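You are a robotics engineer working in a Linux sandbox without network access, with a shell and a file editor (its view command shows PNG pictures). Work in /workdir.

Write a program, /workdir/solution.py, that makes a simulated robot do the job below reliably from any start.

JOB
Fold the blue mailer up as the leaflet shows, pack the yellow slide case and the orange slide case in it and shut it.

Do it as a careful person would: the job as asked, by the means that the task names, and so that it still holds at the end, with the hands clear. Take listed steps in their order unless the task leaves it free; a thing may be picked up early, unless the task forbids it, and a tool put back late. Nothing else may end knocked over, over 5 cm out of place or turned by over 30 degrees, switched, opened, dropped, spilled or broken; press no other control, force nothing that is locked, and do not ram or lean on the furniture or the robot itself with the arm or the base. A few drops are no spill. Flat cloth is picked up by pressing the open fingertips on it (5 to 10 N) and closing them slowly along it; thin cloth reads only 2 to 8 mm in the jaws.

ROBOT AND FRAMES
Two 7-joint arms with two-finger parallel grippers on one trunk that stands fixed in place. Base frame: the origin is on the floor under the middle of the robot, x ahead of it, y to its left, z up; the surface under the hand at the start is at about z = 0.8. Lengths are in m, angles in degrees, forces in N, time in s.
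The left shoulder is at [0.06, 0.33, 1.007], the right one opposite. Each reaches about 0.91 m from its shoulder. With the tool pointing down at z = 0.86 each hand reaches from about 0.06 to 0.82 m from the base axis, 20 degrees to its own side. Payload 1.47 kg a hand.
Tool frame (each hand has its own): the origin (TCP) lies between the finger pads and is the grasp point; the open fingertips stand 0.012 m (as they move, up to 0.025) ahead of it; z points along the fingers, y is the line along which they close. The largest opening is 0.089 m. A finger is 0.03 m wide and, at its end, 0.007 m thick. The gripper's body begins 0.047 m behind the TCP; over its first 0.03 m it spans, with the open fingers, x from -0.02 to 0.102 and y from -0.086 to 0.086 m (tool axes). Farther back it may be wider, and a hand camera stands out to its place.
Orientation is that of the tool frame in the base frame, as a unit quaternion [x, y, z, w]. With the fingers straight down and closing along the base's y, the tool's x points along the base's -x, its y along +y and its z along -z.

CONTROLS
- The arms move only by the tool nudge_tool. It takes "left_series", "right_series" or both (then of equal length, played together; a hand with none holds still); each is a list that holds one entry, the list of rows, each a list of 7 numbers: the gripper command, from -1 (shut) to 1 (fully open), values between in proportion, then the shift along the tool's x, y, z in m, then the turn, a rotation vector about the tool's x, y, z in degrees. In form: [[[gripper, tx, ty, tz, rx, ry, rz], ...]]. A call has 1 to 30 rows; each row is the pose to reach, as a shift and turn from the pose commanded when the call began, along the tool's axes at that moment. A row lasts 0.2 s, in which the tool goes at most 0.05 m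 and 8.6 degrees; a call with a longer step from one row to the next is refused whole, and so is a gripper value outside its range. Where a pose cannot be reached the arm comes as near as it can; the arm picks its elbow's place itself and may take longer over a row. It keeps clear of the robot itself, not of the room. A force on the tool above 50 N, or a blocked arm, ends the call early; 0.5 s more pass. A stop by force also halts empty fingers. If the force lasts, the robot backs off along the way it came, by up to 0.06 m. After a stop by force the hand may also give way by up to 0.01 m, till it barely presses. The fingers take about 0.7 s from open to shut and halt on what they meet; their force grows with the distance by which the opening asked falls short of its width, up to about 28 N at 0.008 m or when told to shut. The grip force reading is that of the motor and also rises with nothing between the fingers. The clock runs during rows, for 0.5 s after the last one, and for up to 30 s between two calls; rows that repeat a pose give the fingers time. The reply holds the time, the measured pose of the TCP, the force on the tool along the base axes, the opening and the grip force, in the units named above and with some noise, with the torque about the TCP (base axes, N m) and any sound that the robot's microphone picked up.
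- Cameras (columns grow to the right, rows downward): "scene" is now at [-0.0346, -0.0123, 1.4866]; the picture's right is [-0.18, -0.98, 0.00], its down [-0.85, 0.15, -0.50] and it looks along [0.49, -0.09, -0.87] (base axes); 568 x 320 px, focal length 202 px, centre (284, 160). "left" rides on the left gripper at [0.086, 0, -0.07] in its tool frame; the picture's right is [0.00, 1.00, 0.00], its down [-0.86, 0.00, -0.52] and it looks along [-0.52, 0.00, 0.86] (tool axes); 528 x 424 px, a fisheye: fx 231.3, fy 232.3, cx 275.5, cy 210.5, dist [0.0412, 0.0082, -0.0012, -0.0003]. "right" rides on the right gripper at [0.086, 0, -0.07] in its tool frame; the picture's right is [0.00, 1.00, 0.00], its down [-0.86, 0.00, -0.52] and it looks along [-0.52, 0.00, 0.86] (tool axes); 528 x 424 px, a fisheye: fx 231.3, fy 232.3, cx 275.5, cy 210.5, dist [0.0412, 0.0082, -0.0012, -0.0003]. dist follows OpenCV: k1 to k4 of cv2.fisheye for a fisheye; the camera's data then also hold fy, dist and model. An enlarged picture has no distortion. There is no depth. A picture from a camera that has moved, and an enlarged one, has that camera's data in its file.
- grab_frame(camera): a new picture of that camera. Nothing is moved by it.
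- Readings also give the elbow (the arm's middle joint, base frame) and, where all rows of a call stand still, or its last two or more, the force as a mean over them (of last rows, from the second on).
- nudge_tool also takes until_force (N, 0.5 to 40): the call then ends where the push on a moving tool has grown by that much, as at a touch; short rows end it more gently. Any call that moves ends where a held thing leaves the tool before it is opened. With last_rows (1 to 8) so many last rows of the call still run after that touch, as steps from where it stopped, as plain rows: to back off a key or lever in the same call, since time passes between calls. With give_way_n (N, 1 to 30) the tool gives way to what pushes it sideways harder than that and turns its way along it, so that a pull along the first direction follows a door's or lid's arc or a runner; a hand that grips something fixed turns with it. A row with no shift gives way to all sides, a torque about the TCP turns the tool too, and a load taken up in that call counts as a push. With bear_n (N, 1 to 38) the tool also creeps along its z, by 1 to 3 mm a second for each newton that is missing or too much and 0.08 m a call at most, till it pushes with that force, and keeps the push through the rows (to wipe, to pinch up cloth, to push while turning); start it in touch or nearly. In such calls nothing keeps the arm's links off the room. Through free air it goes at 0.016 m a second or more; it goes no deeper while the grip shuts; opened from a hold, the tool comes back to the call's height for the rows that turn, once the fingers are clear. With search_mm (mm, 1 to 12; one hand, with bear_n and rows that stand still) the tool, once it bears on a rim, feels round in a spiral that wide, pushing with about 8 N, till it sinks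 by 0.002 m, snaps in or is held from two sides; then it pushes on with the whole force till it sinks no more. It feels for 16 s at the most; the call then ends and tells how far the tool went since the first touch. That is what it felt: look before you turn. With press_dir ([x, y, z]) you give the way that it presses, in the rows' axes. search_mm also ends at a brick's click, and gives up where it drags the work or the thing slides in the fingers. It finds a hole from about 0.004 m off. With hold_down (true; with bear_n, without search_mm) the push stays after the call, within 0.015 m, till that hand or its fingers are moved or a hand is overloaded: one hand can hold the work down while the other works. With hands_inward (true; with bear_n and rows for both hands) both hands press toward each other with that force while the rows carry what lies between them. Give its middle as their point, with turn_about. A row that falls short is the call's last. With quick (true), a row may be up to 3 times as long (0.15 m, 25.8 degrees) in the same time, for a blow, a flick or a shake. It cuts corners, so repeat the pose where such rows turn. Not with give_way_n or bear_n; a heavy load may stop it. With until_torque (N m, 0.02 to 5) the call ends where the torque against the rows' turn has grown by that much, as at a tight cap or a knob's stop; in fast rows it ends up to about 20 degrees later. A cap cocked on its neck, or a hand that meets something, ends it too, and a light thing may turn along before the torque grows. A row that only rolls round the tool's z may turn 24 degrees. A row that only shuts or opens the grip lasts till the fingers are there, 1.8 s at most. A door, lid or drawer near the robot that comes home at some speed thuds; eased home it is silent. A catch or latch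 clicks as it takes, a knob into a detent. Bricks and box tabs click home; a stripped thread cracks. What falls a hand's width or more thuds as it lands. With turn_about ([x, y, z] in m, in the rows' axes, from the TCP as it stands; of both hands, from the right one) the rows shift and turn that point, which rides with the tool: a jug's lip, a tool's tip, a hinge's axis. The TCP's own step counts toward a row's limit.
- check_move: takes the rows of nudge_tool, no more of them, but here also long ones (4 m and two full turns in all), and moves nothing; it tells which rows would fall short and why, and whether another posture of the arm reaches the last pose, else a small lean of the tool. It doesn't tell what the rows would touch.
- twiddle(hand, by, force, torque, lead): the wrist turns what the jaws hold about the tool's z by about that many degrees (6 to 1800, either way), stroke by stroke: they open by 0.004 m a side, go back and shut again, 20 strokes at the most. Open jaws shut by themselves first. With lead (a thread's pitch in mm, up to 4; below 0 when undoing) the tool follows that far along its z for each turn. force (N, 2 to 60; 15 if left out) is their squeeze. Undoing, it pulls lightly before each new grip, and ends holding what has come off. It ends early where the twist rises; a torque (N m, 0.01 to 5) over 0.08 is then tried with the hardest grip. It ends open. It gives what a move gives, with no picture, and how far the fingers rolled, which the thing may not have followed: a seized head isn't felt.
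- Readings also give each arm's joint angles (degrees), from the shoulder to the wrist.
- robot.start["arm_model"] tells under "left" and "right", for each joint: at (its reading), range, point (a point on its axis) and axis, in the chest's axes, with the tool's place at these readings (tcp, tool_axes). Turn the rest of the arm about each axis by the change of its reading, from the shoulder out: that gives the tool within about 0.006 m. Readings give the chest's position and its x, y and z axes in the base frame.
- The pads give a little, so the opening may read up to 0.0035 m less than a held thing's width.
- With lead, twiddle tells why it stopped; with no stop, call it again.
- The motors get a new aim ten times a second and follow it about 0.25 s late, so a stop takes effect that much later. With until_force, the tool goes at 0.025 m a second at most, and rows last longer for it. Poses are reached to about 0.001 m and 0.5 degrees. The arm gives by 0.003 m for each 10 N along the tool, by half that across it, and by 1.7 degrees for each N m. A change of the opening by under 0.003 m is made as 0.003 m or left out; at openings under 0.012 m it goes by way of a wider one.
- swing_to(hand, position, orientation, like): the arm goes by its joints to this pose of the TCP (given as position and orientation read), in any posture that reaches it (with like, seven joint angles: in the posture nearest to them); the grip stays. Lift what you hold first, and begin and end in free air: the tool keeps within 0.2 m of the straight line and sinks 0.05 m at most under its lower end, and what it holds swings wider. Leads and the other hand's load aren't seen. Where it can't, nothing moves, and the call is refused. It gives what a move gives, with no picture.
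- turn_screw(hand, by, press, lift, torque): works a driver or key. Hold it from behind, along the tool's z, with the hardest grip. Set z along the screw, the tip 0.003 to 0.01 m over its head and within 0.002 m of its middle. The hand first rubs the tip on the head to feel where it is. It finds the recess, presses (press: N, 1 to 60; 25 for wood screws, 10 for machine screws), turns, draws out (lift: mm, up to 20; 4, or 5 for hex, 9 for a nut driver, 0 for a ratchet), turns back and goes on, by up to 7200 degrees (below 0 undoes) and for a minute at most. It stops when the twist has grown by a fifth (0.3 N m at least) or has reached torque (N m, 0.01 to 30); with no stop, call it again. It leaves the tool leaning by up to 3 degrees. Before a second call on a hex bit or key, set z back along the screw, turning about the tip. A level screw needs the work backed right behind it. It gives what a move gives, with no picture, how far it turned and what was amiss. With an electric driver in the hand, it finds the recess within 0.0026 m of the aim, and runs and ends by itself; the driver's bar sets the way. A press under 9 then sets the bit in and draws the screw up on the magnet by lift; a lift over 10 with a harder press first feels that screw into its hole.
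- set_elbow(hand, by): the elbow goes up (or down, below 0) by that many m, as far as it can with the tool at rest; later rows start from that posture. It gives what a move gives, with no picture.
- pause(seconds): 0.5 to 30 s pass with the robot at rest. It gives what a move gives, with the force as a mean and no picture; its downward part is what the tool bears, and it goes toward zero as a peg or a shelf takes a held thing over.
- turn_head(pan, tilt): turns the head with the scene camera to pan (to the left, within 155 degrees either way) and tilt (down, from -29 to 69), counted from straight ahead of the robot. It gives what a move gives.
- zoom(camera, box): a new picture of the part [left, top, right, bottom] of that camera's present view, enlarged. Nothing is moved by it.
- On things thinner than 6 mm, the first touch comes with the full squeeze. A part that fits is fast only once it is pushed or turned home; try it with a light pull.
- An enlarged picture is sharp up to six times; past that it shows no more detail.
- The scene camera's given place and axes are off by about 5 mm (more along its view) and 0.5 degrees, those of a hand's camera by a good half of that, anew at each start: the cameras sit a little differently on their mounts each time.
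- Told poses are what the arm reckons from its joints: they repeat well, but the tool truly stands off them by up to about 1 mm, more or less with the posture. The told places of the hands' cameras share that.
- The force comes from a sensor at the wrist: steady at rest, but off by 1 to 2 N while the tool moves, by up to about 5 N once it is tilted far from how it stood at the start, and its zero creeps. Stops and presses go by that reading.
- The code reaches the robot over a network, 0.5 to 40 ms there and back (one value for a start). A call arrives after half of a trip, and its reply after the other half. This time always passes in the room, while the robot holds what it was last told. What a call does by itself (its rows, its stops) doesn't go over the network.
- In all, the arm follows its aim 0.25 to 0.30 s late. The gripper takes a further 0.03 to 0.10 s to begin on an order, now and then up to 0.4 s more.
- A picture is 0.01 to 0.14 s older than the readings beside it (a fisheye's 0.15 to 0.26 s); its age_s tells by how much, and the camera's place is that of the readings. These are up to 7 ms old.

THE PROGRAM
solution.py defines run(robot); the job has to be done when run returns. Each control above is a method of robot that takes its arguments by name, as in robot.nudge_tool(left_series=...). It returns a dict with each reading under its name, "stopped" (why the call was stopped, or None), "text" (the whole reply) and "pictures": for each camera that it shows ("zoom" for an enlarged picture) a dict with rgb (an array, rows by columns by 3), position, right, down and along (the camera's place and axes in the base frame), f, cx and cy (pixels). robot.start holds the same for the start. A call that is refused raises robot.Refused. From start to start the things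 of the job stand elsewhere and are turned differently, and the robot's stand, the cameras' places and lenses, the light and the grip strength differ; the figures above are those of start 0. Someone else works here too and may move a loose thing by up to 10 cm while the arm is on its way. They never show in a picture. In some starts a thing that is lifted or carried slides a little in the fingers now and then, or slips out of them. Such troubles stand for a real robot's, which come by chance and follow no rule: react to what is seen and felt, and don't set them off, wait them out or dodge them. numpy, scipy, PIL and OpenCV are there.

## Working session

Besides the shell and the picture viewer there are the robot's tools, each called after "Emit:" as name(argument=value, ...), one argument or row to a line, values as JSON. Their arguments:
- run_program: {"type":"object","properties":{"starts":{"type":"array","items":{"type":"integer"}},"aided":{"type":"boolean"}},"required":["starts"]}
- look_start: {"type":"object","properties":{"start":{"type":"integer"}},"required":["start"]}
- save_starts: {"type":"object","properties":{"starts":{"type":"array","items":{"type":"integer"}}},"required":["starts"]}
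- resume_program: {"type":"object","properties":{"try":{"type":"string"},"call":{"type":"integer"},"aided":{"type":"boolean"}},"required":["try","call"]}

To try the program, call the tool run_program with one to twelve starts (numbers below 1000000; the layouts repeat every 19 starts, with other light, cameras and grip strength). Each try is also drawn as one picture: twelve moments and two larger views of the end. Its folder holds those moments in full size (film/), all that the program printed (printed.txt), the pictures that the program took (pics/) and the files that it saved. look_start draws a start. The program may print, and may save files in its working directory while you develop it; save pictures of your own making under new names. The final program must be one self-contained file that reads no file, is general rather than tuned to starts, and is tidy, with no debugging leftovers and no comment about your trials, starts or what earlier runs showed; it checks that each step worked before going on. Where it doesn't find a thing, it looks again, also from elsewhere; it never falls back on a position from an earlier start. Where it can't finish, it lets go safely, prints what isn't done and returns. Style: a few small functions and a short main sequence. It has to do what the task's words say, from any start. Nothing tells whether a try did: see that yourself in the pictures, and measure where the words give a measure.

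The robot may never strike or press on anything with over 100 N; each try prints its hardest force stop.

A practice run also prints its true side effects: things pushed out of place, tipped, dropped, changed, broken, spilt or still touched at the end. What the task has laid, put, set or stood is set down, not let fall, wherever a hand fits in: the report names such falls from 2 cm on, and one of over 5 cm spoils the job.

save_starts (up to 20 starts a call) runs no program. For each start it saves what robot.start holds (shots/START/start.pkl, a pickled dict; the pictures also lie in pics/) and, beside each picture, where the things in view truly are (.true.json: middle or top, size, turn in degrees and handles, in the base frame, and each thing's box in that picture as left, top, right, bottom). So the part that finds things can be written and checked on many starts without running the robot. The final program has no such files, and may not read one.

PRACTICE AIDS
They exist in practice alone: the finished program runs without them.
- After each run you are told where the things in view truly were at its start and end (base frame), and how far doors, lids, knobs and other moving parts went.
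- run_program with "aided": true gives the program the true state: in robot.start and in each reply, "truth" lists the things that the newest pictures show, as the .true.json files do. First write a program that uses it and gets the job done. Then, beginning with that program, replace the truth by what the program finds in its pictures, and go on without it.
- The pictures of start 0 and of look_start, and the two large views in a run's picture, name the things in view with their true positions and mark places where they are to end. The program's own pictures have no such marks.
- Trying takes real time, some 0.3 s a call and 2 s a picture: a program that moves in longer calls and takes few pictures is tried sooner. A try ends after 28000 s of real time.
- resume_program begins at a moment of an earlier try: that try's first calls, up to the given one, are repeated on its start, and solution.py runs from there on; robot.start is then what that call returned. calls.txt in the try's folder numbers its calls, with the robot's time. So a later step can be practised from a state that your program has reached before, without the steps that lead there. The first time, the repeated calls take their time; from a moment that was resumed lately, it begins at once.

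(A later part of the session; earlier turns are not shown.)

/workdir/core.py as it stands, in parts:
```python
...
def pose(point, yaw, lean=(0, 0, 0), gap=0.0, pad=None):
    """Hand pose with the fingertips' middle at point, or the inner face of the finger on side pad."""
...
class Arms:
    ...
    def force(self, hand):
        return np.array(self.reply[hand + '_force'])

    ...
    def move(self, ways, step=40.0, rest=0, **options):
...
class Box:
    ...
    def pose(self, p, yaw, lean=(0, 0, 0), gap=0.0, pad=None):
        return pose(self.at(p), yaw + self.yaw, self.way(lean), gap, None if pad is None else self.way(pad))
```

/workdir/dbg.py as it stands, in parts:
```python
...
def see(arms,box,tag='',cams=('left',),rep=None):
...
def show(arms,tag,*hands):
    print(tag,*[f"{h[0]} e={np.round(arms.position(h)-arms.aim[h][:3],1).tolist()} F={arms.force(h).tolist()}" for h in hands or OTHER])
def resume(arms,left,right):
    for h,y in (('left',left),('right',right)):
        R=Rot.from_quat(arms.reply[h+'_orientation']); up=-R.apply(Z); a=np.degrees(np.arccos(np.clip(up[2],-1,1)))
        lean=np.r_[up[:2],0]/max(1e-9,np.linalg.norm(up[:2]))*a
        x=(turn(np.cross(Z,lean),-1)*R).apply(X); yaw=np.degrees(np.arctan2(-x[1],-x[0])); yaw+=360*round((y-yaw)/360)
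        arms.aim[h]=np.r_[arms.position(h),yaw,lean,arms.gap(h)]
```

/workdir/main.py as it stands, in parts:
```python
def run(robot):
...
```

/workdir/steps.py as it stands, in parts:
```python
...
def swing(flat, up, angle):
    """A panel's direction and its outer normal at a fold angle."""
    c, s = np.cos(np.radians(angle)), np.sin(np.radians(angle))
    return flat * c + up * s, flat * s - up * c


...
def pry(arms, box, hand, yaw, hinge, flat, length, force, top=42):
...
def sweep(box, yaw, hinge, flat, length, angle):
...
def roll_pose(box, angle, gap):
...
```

```bash
cd /workdir && ls && cat core.py
```

```text
ann.py
cam.py
core.py
dbg.py
exp.py
kin.py
lib.py
main.py
mont.py
pics
runs
shots
solution.py
start0
steps.py
tab.py
import numpy as np
from scipy.spatial.transform import Rotation as Rot

X, Y, Z = np.eye(3)
OTHER = {'left': 'right', 'right': 'left'}


def turn(axis, degrees):
    return Rot.from_rotvec(np.radians(degrees) * np.asarray(axis, float))


def attitude(yaw, lean):
    """Fingers down, turned by yaw, with the wrist leant toward the vector lean (degrees)."""
    return turn(np.cross(Z, lean), 1) * turn(Z, yaw) * turn(Y, 180)


def tip_length(gap):
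    return np.sqrt(55.0 ** 2 - (gap / 2 - 8) ** 2) - 29.4


def pose(point, yaw, lean=(0, 0, 0), gap=0.0, pad=None):
    """Hand pose with the fingertips' middle at point, or the inner face of the finger on side pad."""
    R = attitude(yaw, lean)
    tcp = point - tip_length(gap) * R.apply(Z)
    if pad is not None:
        tcp = tcp - gap / 2 * np.sign(R.apply(Y) @ pad) * R.apply(Y)
    return np.r_[tcp, yaw, lean, gap]


class Arms:
    def __init__(self, robot):
        self.robot, self.reply = robot, robot.start
        self.aim = {h: np.r_[self.position(h), 0, 0, 0, 0, self.gap(h)] for h in OTHER}

    def position(self, hand):
        return 1000 * np.array(self.reply[hand + '_position'])

    def gap(self, hand):
        return 1000 * self.reply[hand + '_finger_gap']

    def force(self, hand):
        return np.array(self.reply[hand + '_force'])

    def rows(self, hand, poses):
        start = self.aim[hand]
        back = attitude(start[3], start[4:7]).inv()
        return [[float(v) for v in (np.clip(p[7] / 44.5 - 1, -1, 1), *back.apply(p[:3] - start[:3]) / 1000,
                                    *(back * attitude(p[3], p[4:7])).as_rotvec(degrees=True))] for p in poses]

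    def move(self, ways, step=40.0, rest=0, **options):
        now = {h: self.aim[h] for h in ways}
        path = {h: [] for h in ways}
        for i in range(max(map(len, ways.values()))):
            goal = {h: way[min(i, len(way) - 1)] for h, way in ways.items()}
            change = [goal[h] - now[h] for h in ways]
            count = int(max(max(np.linalg.norm(c[:3]) / step, (abs(c[3]) + np.linalg.norm(c[4:7])) / 8.4)
                            for c in change) + 0.999) or 1
            for h in ways:
                path[h] += list(np.linspace(now[h], goal[h], count + 1)[1:])
            now = goal
        path = {h: p + p[-1:] * rest for h, p in path.items()}
        while any(path.values()):
            part = {h: p[:20] for h, p in path.items()}
            self.reply = self.robot.nudge_tool(
                **{h + '_series': [self.rows(h, p)] for h, p in part.items()}, **options)
            for h, p in part.items():
                self.aim[h] = p[-1].copy()
            if self.reply['stopped']:
                print('STOP', self.reply['stopped'][:150])
                for h, p in part.items():
                    nearest = min(p, key=lambda q: np.linalg.norm(q[:3] - self.position(h)))
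                    self.aim[h] = np.r_[self.position(h), nearest[3:]]
                return False
            path = {h: p[20:] for h, p in path.items()}
        return True

    def shifted(self, hand, by):
        return self.aim[hand] + np.r_[by, np.zeros(5)]

    def raised(self, hand, height):
        return self.shifted(hand, Z * max(0, height - self.aim[hand][2]))


class Box:
    def __init__(self):
        self.origin, self.yaw, self.angles = np.array([0, 0, 815.0]), 0.0, {}

    def way(self, v):
        return turn(Z, self.yaw).apply(v)

    def at(self, *p):
        return self.origin + self.way(np.ravel(p).astype(float))

    def pose(self, p, yaw, lean=(0, 0, 0), gap=0.0, pad=None):
        return pose(self.at(p), yaw + self.yaw, self.way(lean), gap, None if pad is None else self.way(pad))
```

```bash
cd /workdir && cat dbg.py steps.py main.py && ls runs && cat cam.py mont.py
```

```text
SHORT={'right side':'RS','left side':'LS','right back ear':'RBe','left back ear':'LBe','right front ear':'RFe','left front ear':'LFe','front wall':'FW','wall top':'WT','inner wall':'IW','back wall':'BW','lid':'LID','right lid wing':'RW','left lid wing':'LW','lid flap':'FLAP'}
def truth(rep):
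    t=rep['truth']; t=t['things'] if isinstance(t,dict) else t
    return {a['name']:a for a in t}
_last={}
def see(arms,box,tag='',cams=('left',),rep=None):
    T={}
    if rep: T=truth(rep)
    else:
        for c in cams: T.update(truth(arms.robot.grab_frame(camera=c)))
    m=T.get('blue mailer')
    if m:
        box.origin[:2]=1000*np.array(m['centre'][:2]); box.yaw=m['yaw']
        P=[(y,T['blue mailer '+k]['pivot']) for k,y in (('front wall',-76.5),('back wall',76.5)) if 'blue mailer '+k in T]
        if len(P)==2: box.yaw=(box.yaw+np.degrees(np.arctan2(P[0][1][0]-P[1][1][0],P[1][1][1]-P[0][1][1])))/2
    new={v:T['blue mailer '+k]['now'] for k,v in SHORT.items() if 'blue mailer '+k in T}
    ch=' '.join(f'{k}={v:.0f}' for k,v in new.items() if abs(v-_last.get(k,0))>0.9)
    _last.update({k:v for k,v in new.items() if abs(v-_last.get(k,0))>0.9}); box.angles.update(new)
    print(f"## {tag} t={arms.reply['t']:.0f}",box.origin[:2].round().tolist(),round(box.yaw,1),('tilt%d'%m['tilt'] if m and m['tilt'] else ''),ch)
    return T
def show(arms,tag,*hands):
    print(tag,*[f"{h[0]} e={np.round(arms.position(h)-arms.aim[h][:3],1).tolist()} F={arms.force(h).tolist()}" for h in hands or OTHER])
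def resume(arms,left,right):
    for h,y in (('left',left),('right',right)):
        R=Rot.from_quat(arms.reply[h+'_orientation']); up=-R.apply(Z); a=np.degrees(np.arccos(np.clip(up[2],-1,1)))
        lean=np.r_[up[:2],0]/max(1e-9,np.linalg.norm(up[:2]))*a
        x=(turn(np.cross(Z,lean),-1)*R).apply(X); yaw=np.degrees(np.arctan2(-x[1],-x[0])); yaw+=360*round((y-yaw)/360)
        arms.aim[h]=np.r_[arms.position(h),yaw,lean,arms.gap(h)]
SAFE = 110.0
OUTWARD = {'left': 270, 'right': -270}
AWAY = {'left': 180, 'right': -180}


def swing(flat, up, angle):
    """A panel's direction and its outer normal at a fold angle."""
    c, s = np.cos(np.radians(angle)), np.sin(np.radians(angle))
    return flat * c + up * s, flat * s - up * c


def travel(arms, box, goals):
    ways = {}
    for hand, goal in goals.items():
        top = max(box.origin[2] + SAFE + 25, goal[2])
        ways[hand] = [arms.raised(hand, top), np.r_[goal[:2], top, goal[3:]], goal]
    arms.move(ways)


def hold_pose(box, hand, x, y, z):
    return box.pose((x, y, z + 3.5), AWAY[hand], (Y if hand == 'left' else -Y) * 35)


def press(arms, hand, force=32.0):
    arms.move({hand: [arms.shifted(hand, -Z * 10)]}, step=3)
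    for _ in range(4):
        error = arms.force(hand) - force * Z
        if np.linalg.norm(error) < 3:
            break
        arms.move({hand: [arms.shifted(hand, error * (0.4, 0.3, 0.35))]}, step=3)
    show(arms, 'press', hand)


def pry(arms, box, hand, yaw, hinge, flat, length, force, top=42):
    def at(angle, inward, below=0.0):
        d, n = swing(flat, Z, angle)
        return box.pose(hinge + (length - inward) * d + 1.5 * n - below * Z, yaw, flat * 5, 45, flat)
    travel(arms, box, {hand: at(0, -6, -8)})
    push = force / 2.5
    arms.move({hand: [at(0, -6, 1), at(0, push, 1)]}, step=3)
    for _ in range(4):
        missing = force - arms.force(hand) @ box.way(flat)
        show(arms, f'edge {push:.1f}')
        if missing < 1:
            break
        push += missing / 1.6
        arms.move({hand: [at(0, push, 1)]}, step=3)
    arms.move({hand: [at(a, push) for a in np.linspace(4, top, 7)]})
    show(arms, 'pried', hand); see(arms, box, 'pried', (hand,))
    d, n = swing(flat, Z, top)
    assert arms.force(hand) @ box.way(n) > 1
    arms.move({hand: [at(top, push) + np.r_[box.way(flat) * 10, np.zeros(5)], at(top / 2, -6), at(0, -4, -4)]}, step=8)


def sweep(box, yaw, hinge, flat, length, angle):
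    d, n = swing(flat, Z, angle)
    edge = hinge + length * d + 1.5 * n
    if angle < 84:
        point = edge - 8 * Z - flat * np.interp(angle, (50, 84), (3, 0))
        point[2] = max(point[2], 4)
    else:
        point = edge - 8 * d
    return box.pose(point, yaw, flat * 5, 45, flat)


def fold_side(arms, box, sx):
    hand, yaw, flat = 'left', 270, sx * X
    hinge = np.array([sx * 76.5, 30, 1.5])
    pry(arms, box, hand, yaw, hinge, flat, 45, 14)
    see(arms, box, 'pried')
    arms.move({hand: [sweep(box, yaw, hinge, flat, 45, a) for a in range(15, 151, 9)]})
    angle = 150
    while np.linalg.norm(arms.force(hand)) < 12.5 and angle < 180:
        angle += 4
        arms.move({hand: [sweep(box, yaw, hinge, flat, 45, angle)]})
    show(arms, f'over {angle}', hand)
    see(arms, box, 'over')
    arms.robot.pause(seconds=15)
    arms.move({hand: [sweep(box, yaw, hinge, flat, 45, a) for a in np.linspace(angle, 60, 7)]})
    arms.move({hand: [arms.raised(hand, box.origin[2] + SAFE)]})
    see(arms, box, 'side', ('left', 'right'))
    assert box.angles['RS' if sx > 0 else 'LS'] > 60


def fold_ear(arms, box, hand, sx, sy, top=158):
    hinge = np.array([sx * 77.5, sy * 74, 10])
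    def at(angle):
        d, n = swing(sy * Y, -sx * X, angle)
        reach = max(15 * abs(n[1]) + 6 * abs(n[0]), 8 * abs(n[1]) + 12.5 * abs(n[0]))
        return box.pose(hinge + (32 if sy > 0 else 36) * d + (1.5 + reach) * n, OUTWARD[hand])
    travel(arms, box, {hand: at(-40)})
    arms.move({hand: [at(a) for a in np.linspace(-30, top, 16)]})
    show(arms, 'ear', hand)
    see(arms, box, 'ear over', (hand,))
    arms.robot.pause(seconds=4)
    arms.move({hand: [at(a) for a in np.linspace(top - 15, 60, 5)] + [at(60) + np.r_[0, 0, 60, np.zeros(5)]]})
    see(arms, box, 'ear', (hand,))
    assert box.angles.get(('R' if sx > 0 else 'L') + ('Be' if sy > 0 else 'Fe'), 90) > 50


def roll_pose(box, angle, gap):
    d, n = swing(Z, Y, angle)
    knee = np.array([0, -76.5, 46.5]) + 6.5 * swing(Z, Y, min(angle, 90))[0]
    if angle <= 60:
        return box.pose(knee + 34 * d + 1.5 * n, -180, -Y * 5 * (1 - angle / 60), gap, -Y)
    reach = max(6 * abs(n[1]), 12.5 * abs(n[1]) - 8 * n[2])
    return box.pose(knee + 30 * d + (1.5 + reach) * n, -180)


def roll_front(arms, box):
    hand, yaw = 'right', -180
    hinge = np.array([0, -76.5, 1.5])
    pry(arms, box, hand, yaw, hinge, -Y, 95.5, 9)
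    see(arms, box, 'pried', ('right',))
    arms.move({hand: [sweep(box, yaw, hinge, -Y, 95.5, a) for a in range(12, 91, 6)]})
    show(arms, 'FW', hand); see(arms, box, 'FW', ('right', 'left'))
    for a, gap in ((15, 45), (30, 45), (45, 45), (60, 20), (75, 0), (90, 0), (105, 0), (120, 0), (135, 0), (150, 0), (165, 0), (180, 0), (190, 0)):
        arms.move({hand: [roll_pose(box, a, gap)]}, step=5)
        show(arms, f'roll {a}', hand); see(arms, box, '', ('right',))
        if 'sound' in arms.reply['text'] or 'click' in arms.reply['text']: print(arms.reply['text'][-200:])
        if np.linalg.norm(arms.force(hand)) > 20: break
def run(robot):
    arms, box = Arms(robot), Box()
    see(arms, box, 'start', rep=robot.start)
    travel(arms, box, {'right': hold_pose(box, 'right', 0, -40, 9), 'left': box.pose((-100, 120, 150), 270, gap=45)})
    press(arms, 'right')
    see(arms, box, 'held')
    for sx in (-1, 1):
        fold_side(arms, box, sx)
    for sx in (1, -1):
        fold_ear(arms, box, 'left', sx, 1)
    arms.move({'right': [arms.shifted('right', Z * 12)]}, step=4)
    travel(arms, box, {'left': box.pose((0, 120, 150), 180, Y * 35), 'right': box.pose((0, -150, 150), -270)})
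    travel(arms, box, {'left': hold_pose(box, 'left', 0, 45, 9)})
    press(arms, 'left')
    see(arms, box, 'held', ('right',))
    for sx in (1, -1):
        fold_ear(arms, box, 'right', sx, -1)
    roll_front(arms, box)
002_start1
003_start0
004_start0
005_start0
006_start0
007_start0
008_start0
009_start0
010_start0
011_start0
012_start0
013_start0
014_start0
import numpy as np, cv2, json
from PIL import Image
def load(f):
    p=json.load(open(f.replace('.png','.json')))
    for k in ['position','right','down','along']: p[k]=np.array(p[k])
    p['rgb']=np.array(Image.open(f).convert('RGB'))
    return p
def project(p,P):
    d=np.asarray(P,float)-p['position']
    x,y,z=d@p['right'],d@p['down'],d@p['along']
    if p.get('model')=='fisheye':
        r=np.hypot(x,y)+1e-12; th=np.arctan2(r,z); k=p['dist']
        td=th*(1+k[0]*th**2+k[1]*th**4+k[2]*th**6+k[3]*th**8)
        return np.stack([p['cx']+p['f']*td*x/r,p['cy']+p['fy']*td*y/r],-1)
    return np.stack([p['cx']+p['f']*x/z,p['cy']+p.get('fy',p['f'])*y/z],-1)
def rect(p,x0,x1,y0,y1,z,res):
    xs=np.arange(x1,x0,-res); ys=np.arange(y1,y0,-res)
    X,Y=np.meshgrid(xs,ys,indexing='ij')
    uv=project(p,np.stack([X,Y,np.full_like(X,z)],-1)).astype(np.float32)-0.5
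    return cv2.remap(p['rgb'],uv[...,0],uv[...,1],cv2.INTER_CUBIC)
import sys
from PIL import Image
def mont(files,out,cols=2,scale=1.0):
    ims=[Image.open(f).convert('RGB') for f in files]
    ims=[m.resize((int(m.width*scale),int(m.height*scale)),Image.LANCZOS) for m in ims]
    w=max(m.width for m in ims);h=max(m.height for m in ims)
    rows=(len(ims)+cols-1)//cols
    W=Image.new('RGB',(w*cols,h*rows))
    for i,m in enumerate(ims): W.paste(m,((i%cols)*w,(i//cols)*h))
    W.save(out)
if __name__=='__main__':
    mont(sys.argv[4:],sys.argv[1],int(sys.argv[2]),float(sys.argv[3]))
```

```bash
cd /workdir && ls runs/014_start0 runs/014_start0/film runs/014_start0/pics | head -80; tail -40 runs/014_start0/calls.txt | cut -c1-150; tail -30 runs/014_start0/printed.txt
```

```text
runs/014_start0:
calls.txt
film
film.png
pics
printed.txt
solution.py

runs/014_start0/film:
00_0s.png
01_10s.png
02_23s.png
03_43s.png
04_53s.png
05_78s.png
06_93s.png
07_106s.png
08_118s.png
09_124s.png
10_143s.png
11_154s.png

runs/014_start0/pics:
000_left.json
000_left.png
000_right.json
000_right.png
000_scene.json
000_scene.png
010_left.json
010_left.png
016_left.json
016_left.png
019_left.json
019_left.png
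022_left.json
022_left.png
027_left.json
027_left.png
028_right.json
028_right.png
038_left.json
038_left.png
040_left.json
040_left.png
046_left.json
046_left.png
051_left.json
051_left.png
052_right.json
052_right.png
056_left.json
056_left.png
060_left.json
060_left.png
064_left.json
064_left.png
068_left.json
068_left.png
079_right.json
079_right.png
083_right.json
083_right.png
086_right.json
086_right.png
090_right.json
090_right.png
094_right.json
094_right.png
100_right.json
100_right.png
42 80.9 s grab_frame
43 80.9 s grab_frame
44 82.8 s nudge_tool
45 86.6 s nudge_tool
46 86.6 s grab_frame
47 91.1 s pause
48 93.2 s nudge_tool
49 93.2 s grab_frame
50 95.5 s nudge_tool
51 99.2 s nudge_tool
52 99.2 s grab_frame
53 103.8 s pause
54 105.8 s nudge_tool
55 105.8 s grab_frame
56 107.0 s nudge_tool
57 111.5 s nudge_tool
58 113.5 s nudge_tool
59 114.8 s nudge_tool
60 116.1 s nudge_tool
61 117.1 s nudge_tool
62 117.8 s nudge_tool
63 118.5 s nudge_tool
64 118.5 s grab_frame
65 120.7 s nudge_tool
66 124.4 s nudge_tool
67 124.4 s grab_frame
68 128.9 s pause
69 130.9 s nudge_tool
70 130.9 s grab_frame
71 134.0 s nudge_tool
72 138.5 s nudge_tool
73 138.5 s grab_frame
74 143.0 s pause
75 145.1 s nudge_tool
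76 145.1 s grab_frame
77 149.0 s nudge_tool
78 150.9 s nudge_tool
79 151.7 s nudge_tool
80 153.6 s nudge_tool
81 153.6 s grab_frame
ear l e=[-0.4, -0.2, 0.5] F=[0.5, 0.6, 0.2]
## ear over t=99 [330.0, 19.0] 0.2  LS=82 LBe=155
## ear t=106 [330.0, 19.0] 0.2  LBe=90
press l e=[6.4, -3.1, 14.3] F=[-1.5, 0.2, 30.9]
## held t=118 [328.0, 16.0] 0.2  
ear r e=[-0.5, 0.6, 0.3] F=[-0.4, -0.5, -0.3]
## ear over t=124 [328.0, 16.0] 0.2  RFe=155
## ear t=131 [328.0, 16.0] 0.2  RFe=89
ear r e=[0.5, -0.2, 0.6] F=[0.7, 0.1, 0.0]
## ear over t=138 [328.0, 16.0] 0.2  LFe=155
## ear t=145 [328.0, 16.0] 0.0  LFe=90
edge 3.6 l e=[6.6, -3.0, 14.3] F=[-0.6, -0.3, 30.1] r e=[-0.3, -1.6, 1.4] F=[-1.0, -5.6, 5.6]
edge 5.7 l e=[6.6, -3.0, 14.3] F=[-0.8, 0.3, 30.3] r e=[-0.3, -3.2, 1.2] F=[-0.4, -8.9, 4.6]
pried r e=[0.2, 0.5, 1.0] F=[0.4, 0.1, -0.5]
## pried t=154 [328.0, 17.0] 0.0  FW=2 WT=-1
Traceback (most recent call last):
  File "solution.py", line 263, in run
    roll_front(arms, box)
    ~~~~~~~~~~^^^^^^^^^^^
  File "solution.py", line 237, in roll_front
    pry(arms, box, hand, yaw, hinge, -Y, 95.5, 9)
    ~~~^^^^^^^^^^^^^^^^^^^^^^^^^^^^^^^^^^^^^^^^^^
  File "solution.py", line 175, in pry
    assert arms.force(hand) @ box.way(n) > 1
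           ^^^^^^^^^^^^^^^^^^^^^^^^^^^^^^^^^
AssertionError
```

View /workdir/start0/pics/000_scene.png

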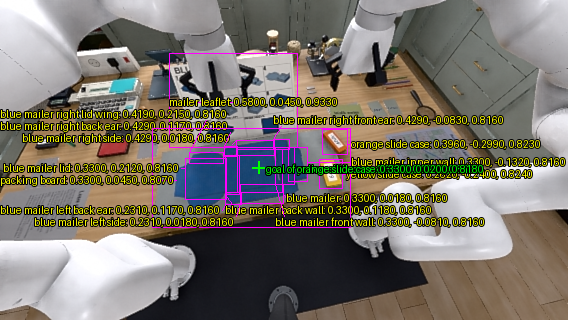

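```bash
cd /workdir && python mont.py /tmp/a.png 2 1.0 runs/014_start0/film/10_143s.png runs/014_start0/film/11_154s.png runs/014_start0/pics/094_right.png runs/014_start0/pics/100_right.png; python -c "
from PIL import Image; print(Image.open('/tmp/a.png').size)"
```

```text
(1280, 848)
```

View /tmp/a.png

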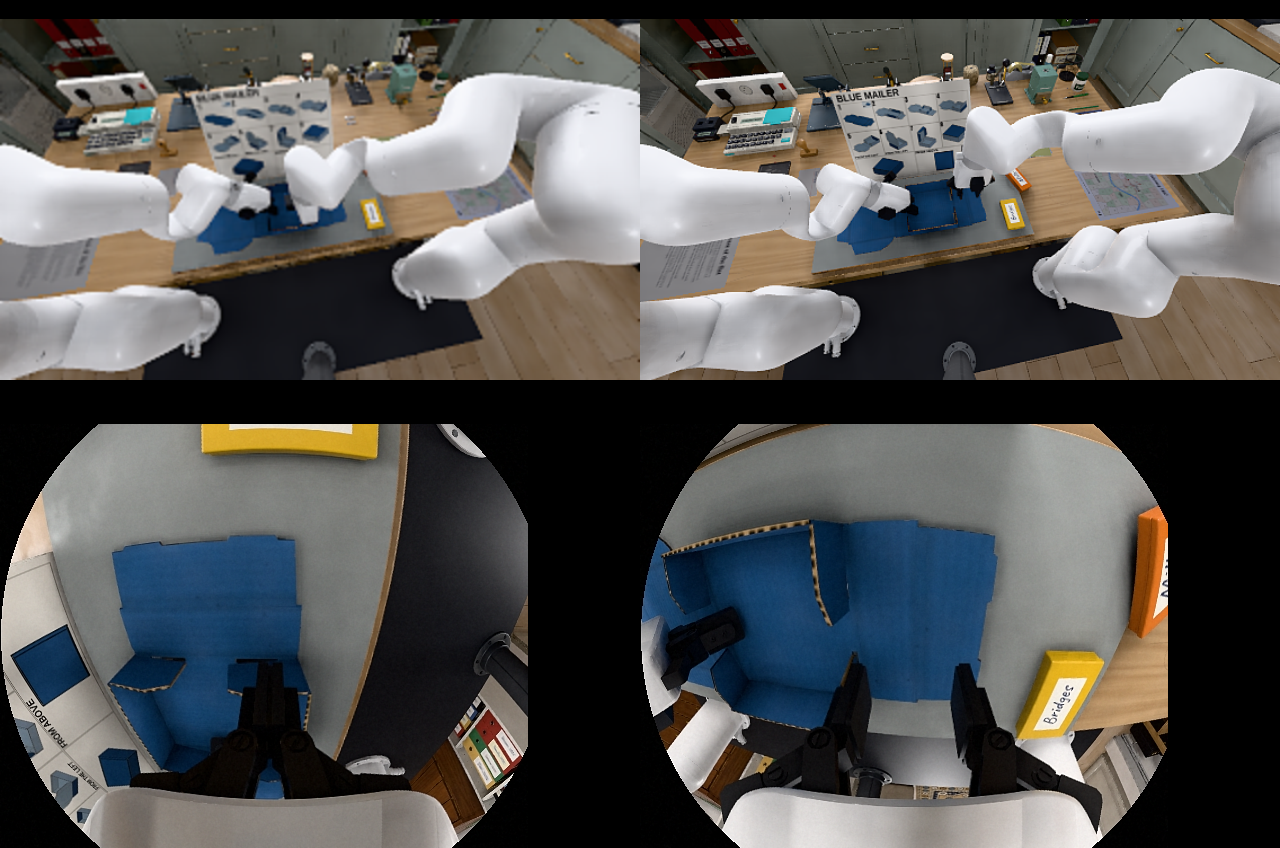

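```bash
cd /workdir
python - <<'EOF'
import re
s=open('steps.py').read()
s=s[:s.index('def roll_pose')]
s+='''def roll_pose(box, wall, angle, gap=None, lean=25):
    """Hand astride the front wall, its inner finger on the inner wall, which is rolled over by angle."""
    d, n = swing(-Y, Z, wall + angle)
    knee = (0, -76.5, 1.5) + 45 * swing(-Y, Z, wall)[0] + 6.5 * swing(-Y, Z, wall + angle * 0.5)[0]
    across, up = swing(Y, Z, lean)[0], swing(Y, Z, lean + 90)[0]
    reach = max(0, -6 * across @ n, -(12.5 * across + 8 * up) @ n)
    point = knee + 30 * d + (1.5 + reach) * n
    if gap is None:
        gap = (point[1] + 78) / across[1]
    return box.pose(point, -180, -Y * lean, gap, Y)


def note(arms, box, tag, hand):
    show(arms, tag, hand); see(arms, box, '', (hand,))
    t = arms.reply['text']
    if 'sound' in t or 'click' in t or 'heard' in t: print(t[-150:])


def roll_front(arms, box):
    hand, yaw = 'right', -180
    pry(arms, box, hand, yaw, np.array([0, -121.5, 1.5]), -Y, 50.5, 14)
    see(arms, box, 'pried', ('right',))
    hinge = np.array([0, -76.5, 1.5])
    arms.move({hand: [sweep(box, yaw, hinge, -Y, 95.5, a) for a in range(6, 43, 6)]})
    note(arms, box, 'FW42', hand)
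'''
open('steps.py','w').write(s)
open('main.py','w').write('''def run(robot):
    arms, box = Arms(robot), Box()
    resume(arms, 180, -270)
    arms.aim['left'][:3] += (-6.4, 3.1, -14.3)
    see(arms, box, 'start', ('right', 'left'))
    roll_front(arms, box)
''')
EOF
cat core.py dbg.py steps.py main.py > solution.py
```

```text
(no output)
```

Emit:
resume_program(
  try="runs/014_start0",
  call=76,
  aided=true,
)

```text
start 0: the program ran to its end; ended at 158 s after 11 calls; force stops 0; side effects: slide mailer is still touched; slide mailer inner is still touched; picture: runs/015_start0/film.png
truly, at the start (base frame, m): blue mailer middle [0.33, 0.018, 0.816], turned 0.0 degrees; yellow slide case middle [0.262, -0.24, 0.824], turned 0.0 degrees; blue mailer inside top [0.33, 0.02, 0.818], turned 0.0 degrees; orange slide case middle [0.396, -0.299, 0.823], turned 24.0 degrees; mailer leaflet middle [0.58, 0.045, 0.933], turned -90.0 degrees; blue mailer right side middle [0.429, 0.018, 0.816], turned to -0.0 degrees (shut 90.0, open 0.0); blue mailer right back ear middle [0.429, 0.117, 0.816], turned to 0.0 degrees (shut 90.0, open 0.0); blue mailer back wall middle [0.33, 0.118, 0.816], turned to -0.0 degrees (shut 90.0, open 0.0); packing board middle [0.33, 0.045, 0.807], turned -90.0 degrees; blue mailer right front ear middle [0.429, -0.083, 0.816], turned to -0.0 degrees (shut 90.0, open 0.0); blue mailer right lid wing middle [0.419, 0.215, 0.816], turned to 0.0 degrees (shut 90.0, open 0.0); blue mailer front wall middle [0.33, -0.081, 0.816], turned to -0.0 degrees (shut 90.0, open 0.0); blue mailer lid middle [0.33, 0.212, 0.816], turned to 0.0 degrees (shut 90.0, open 0.0); blue mailer left side middle [0.231, 0.018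, 0.816], turned to -0.0 degrees (shut 90.0, open 0.0); blue mailer left back ear middle [0.231, 0.117, 0.816], turned to 0.0 degrees (shut 90.0, open 0.0); blue mailer inner wall middle [0.33, -0.132, 0.816], turned to 0.0 degrees (shut 90.0, open 0.0)
truly, at the end (base frame, m): blue mailer middle [0.328, 0.017, 0.816], turned 0.0 degrees; yellow slide case middle [0.262, -0.24, 0.824], turned 0.0 degrees; blue mailer inside top [0.328, 0.019, 0.818], turned 0.0 degrees; orange slide case middle [0.396, -0.301, 0.823], turned 24.0 degrees; blue mailer inner wall middle [0.328, -0.118, 0.857], turned to 20.1 degrees (shut 90.0, open 0.0); blue mailer back wall middle [0.328, 0.117, 0.816], turned to 0.1 degrees (shut 90.0, open 0.0); packing board middle [0.33, 0.045, 0.807], turned -90.0 degrees; blue mailer right back ear middle [0.382, 0.091, 0.842], turned to 90.1 degrees (shut 90.0, open 0.0); blue mailer left back ear middle [0.273, 0.091, 0.842], turned to 89.9 degrees (shut 90.0, open 0.0); blue mailer wall top middle [0.328, -0.104, 0.836], turned to 14.5 degrees (shut 90.0, open 0.0); blue mailer front wall middle [0.328, -0.08, 0.825], turned to 22.5 degrees (shut 90.0, open 0.0); blue mailer right front ear middle [0.379, -0.056, 0.843], turned to 89.1 degrees (shut 90.0, open 0.0); blue mailer left front ear middle [0.276, -0.056, 0.843], turned to 90.0 degrees (shut 90.0, open 0.0); blue mailer right side middle [0.407, 0.017, 0.839], turned to 82.0 degrees (shut 90.0, open 0.0); blue mailer left side middle [0.248, 0.017, 0.839], turned to 81.4 degrees (shut 90.0, open 0.0); blue mailer lid middle [0.328, 0.211, 0.817], turned to -0.1 degrees (shut 90.0, open 0.0)
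truly, parts that move: blue mailer right side turns from 90 (shut) to 0 (open) degrees: -0 at the start, -0 to 148.1 on the way, 82 at the end; blue mailer right back ear turns from 90 (shut) to 0 (open) degrees: 0 at the start, -34.7 to 156.5 on the way, 90.1 at the end; blue mailer back wall turns from 90 (shut) to 0 (open) degrees: -0 at the start, -0 to 0.1 on the way, 0.1 at the end; blue mailer right front ear turns from 90 (shut) to 0 (open) degrees: -0 at the start, -34.8 to 154.9 on the way, 89.1 at the end; blue mailer right lid wing turns from 90 (shut) to 0 (open) degrees: 0 at the start, 0 to 0 on the way, 0 at the end; blue mailer front wall turns from 90 (shut) to 0 (open) degrees: -0 at the start, -0 to 22.5 on the way, 22.5 at the end; blue mailer lid turns from 90 (shut) to 0 (open) degrees: 0 at the start, -0.1 to 0 on the way, -0.1 at the end; blue mailer left side turns from 90 (shut) to 0 (open) degrees: -0 at the start, -0 to 145.5 on the way, 81.4 at the end
## start t=145 [328.0, 16.0] 0.0  RS=82 LS=81 RBe=90 LBe=90 RFe=89 LFe=90
edge 5.6 l e=[6.4, -3.1, 14.3] F=[-0.5, 0.2, 30.0] r e=[0.2, -3.1, 1.3] F=[-0.7, -8.1, 4.1]
edge 9.3 l e=[6.4, -3.0, 14.3] F=[-0.7, 0.7, 30.4] r e=[-0.1, -5.8, 1.1] F=[0.8, -14.2, 5.6]
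pried r e=[-0.5, -5.0, -0.1] F=[-2.3, -13.5, 5.4]
## pried t=154 [328.0, 17.0] 0.0  WT=15 IW=22
## pried t=156 [328.0, 17.0] 0.0  WT=1 IW=6
FW42 r e=[-0.4, -1.5, -0.2] F=[0.1, -3.7, 0.2]
##  t=158 [328.0, 17.0] 0.0  FW=22 WT=14 IW=20
```

```bash
cd /workdir && python - <<'EOF'
s=open('steps.py').read()
s=s[:s.index('def roll_front')]
s=s.replace("def roll_pose(box, wall, angle, gap=None, lean=25):","def roll_pose(box, wall, angle, along, gap, lean):").replace("knee + 30 * d +","knee + along * d +")
s+='''def roll_front(arms, box):
    hand, yaw = 'right', -180
    pry(arms, box, hand, yaw, np.array([0, -121.5, 1.5]), -Y, 50.5, 14, 50)
    see(arms, box, 'pried', ('right',))
    arms.move({hand: [box.pose((0, y, z), yaw, -Y * 5, 45, -Y) for y, z in ((-172, 4), (-165, 20), (-150, 40), (-115, 55))]}, step=10)
    note(arms, box, 'lifted', hand)
    arms.move({hand: [box.pose((0, y, z), yaw, -Y * 5, 45, -Y) for y, z in ((-150, 60), (-170, 90))]}, step=15)
    note(arms, box, 'off', hand)
    arms.move({hand: [box.pose((0, -180, 60), yaw, -Y * 35), box.pose((0, -170, 20), yaw, -Y * 35)]}, step=15)
    note(arms, box, 'ready', hand)
    for wall in (25, 45, 65, 90):
        arms.move({hand: [roll_pose(box, w, 10, 10, 0, 35) for w in (wall - 10, wall)]}, step=8)
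        note(arms, box, f'wall {wall}', hand)
    for a, r, gap, lean in ((30, 20, 30, 30), (50, 28, 45, 28), (70, 28, 45, 25), (90, 28, None, 25), (110, 28, None, 20), (130, 28, None, 12), (150, 28, None, 5), (165, 28, None, 0), (180, 28, None, 0)):
        arms.move({hand: [roll_pose(box, 90, a, r, gap, lean)]}, step=4, rest=1)
        note(arms, box, f'roll {a} gap {arms.gap(hand):.1f}/{arms.aim[hand][7]:.1f} {arms.reply["right_grip_force"]}', hand)
        if np.linalg.norm(arms.force(hand)) > 25: break
    arms.robot.grab_frame(camera='left')
'''
open('steps.py','w').write(s)
s=open('dbg.py').read()
open('dbg.py','w').write(s)
EOF
sed -i 's/    show(arms, tag, hand); see(arms, box, .., (hand,))/    show(arms, tag, hand); see(arms, box, "", (hand, OTHER[hand]))/' steps.py
cat core.py dbg.py steps.py main.py > solution.py
```

```text
(no output)
```

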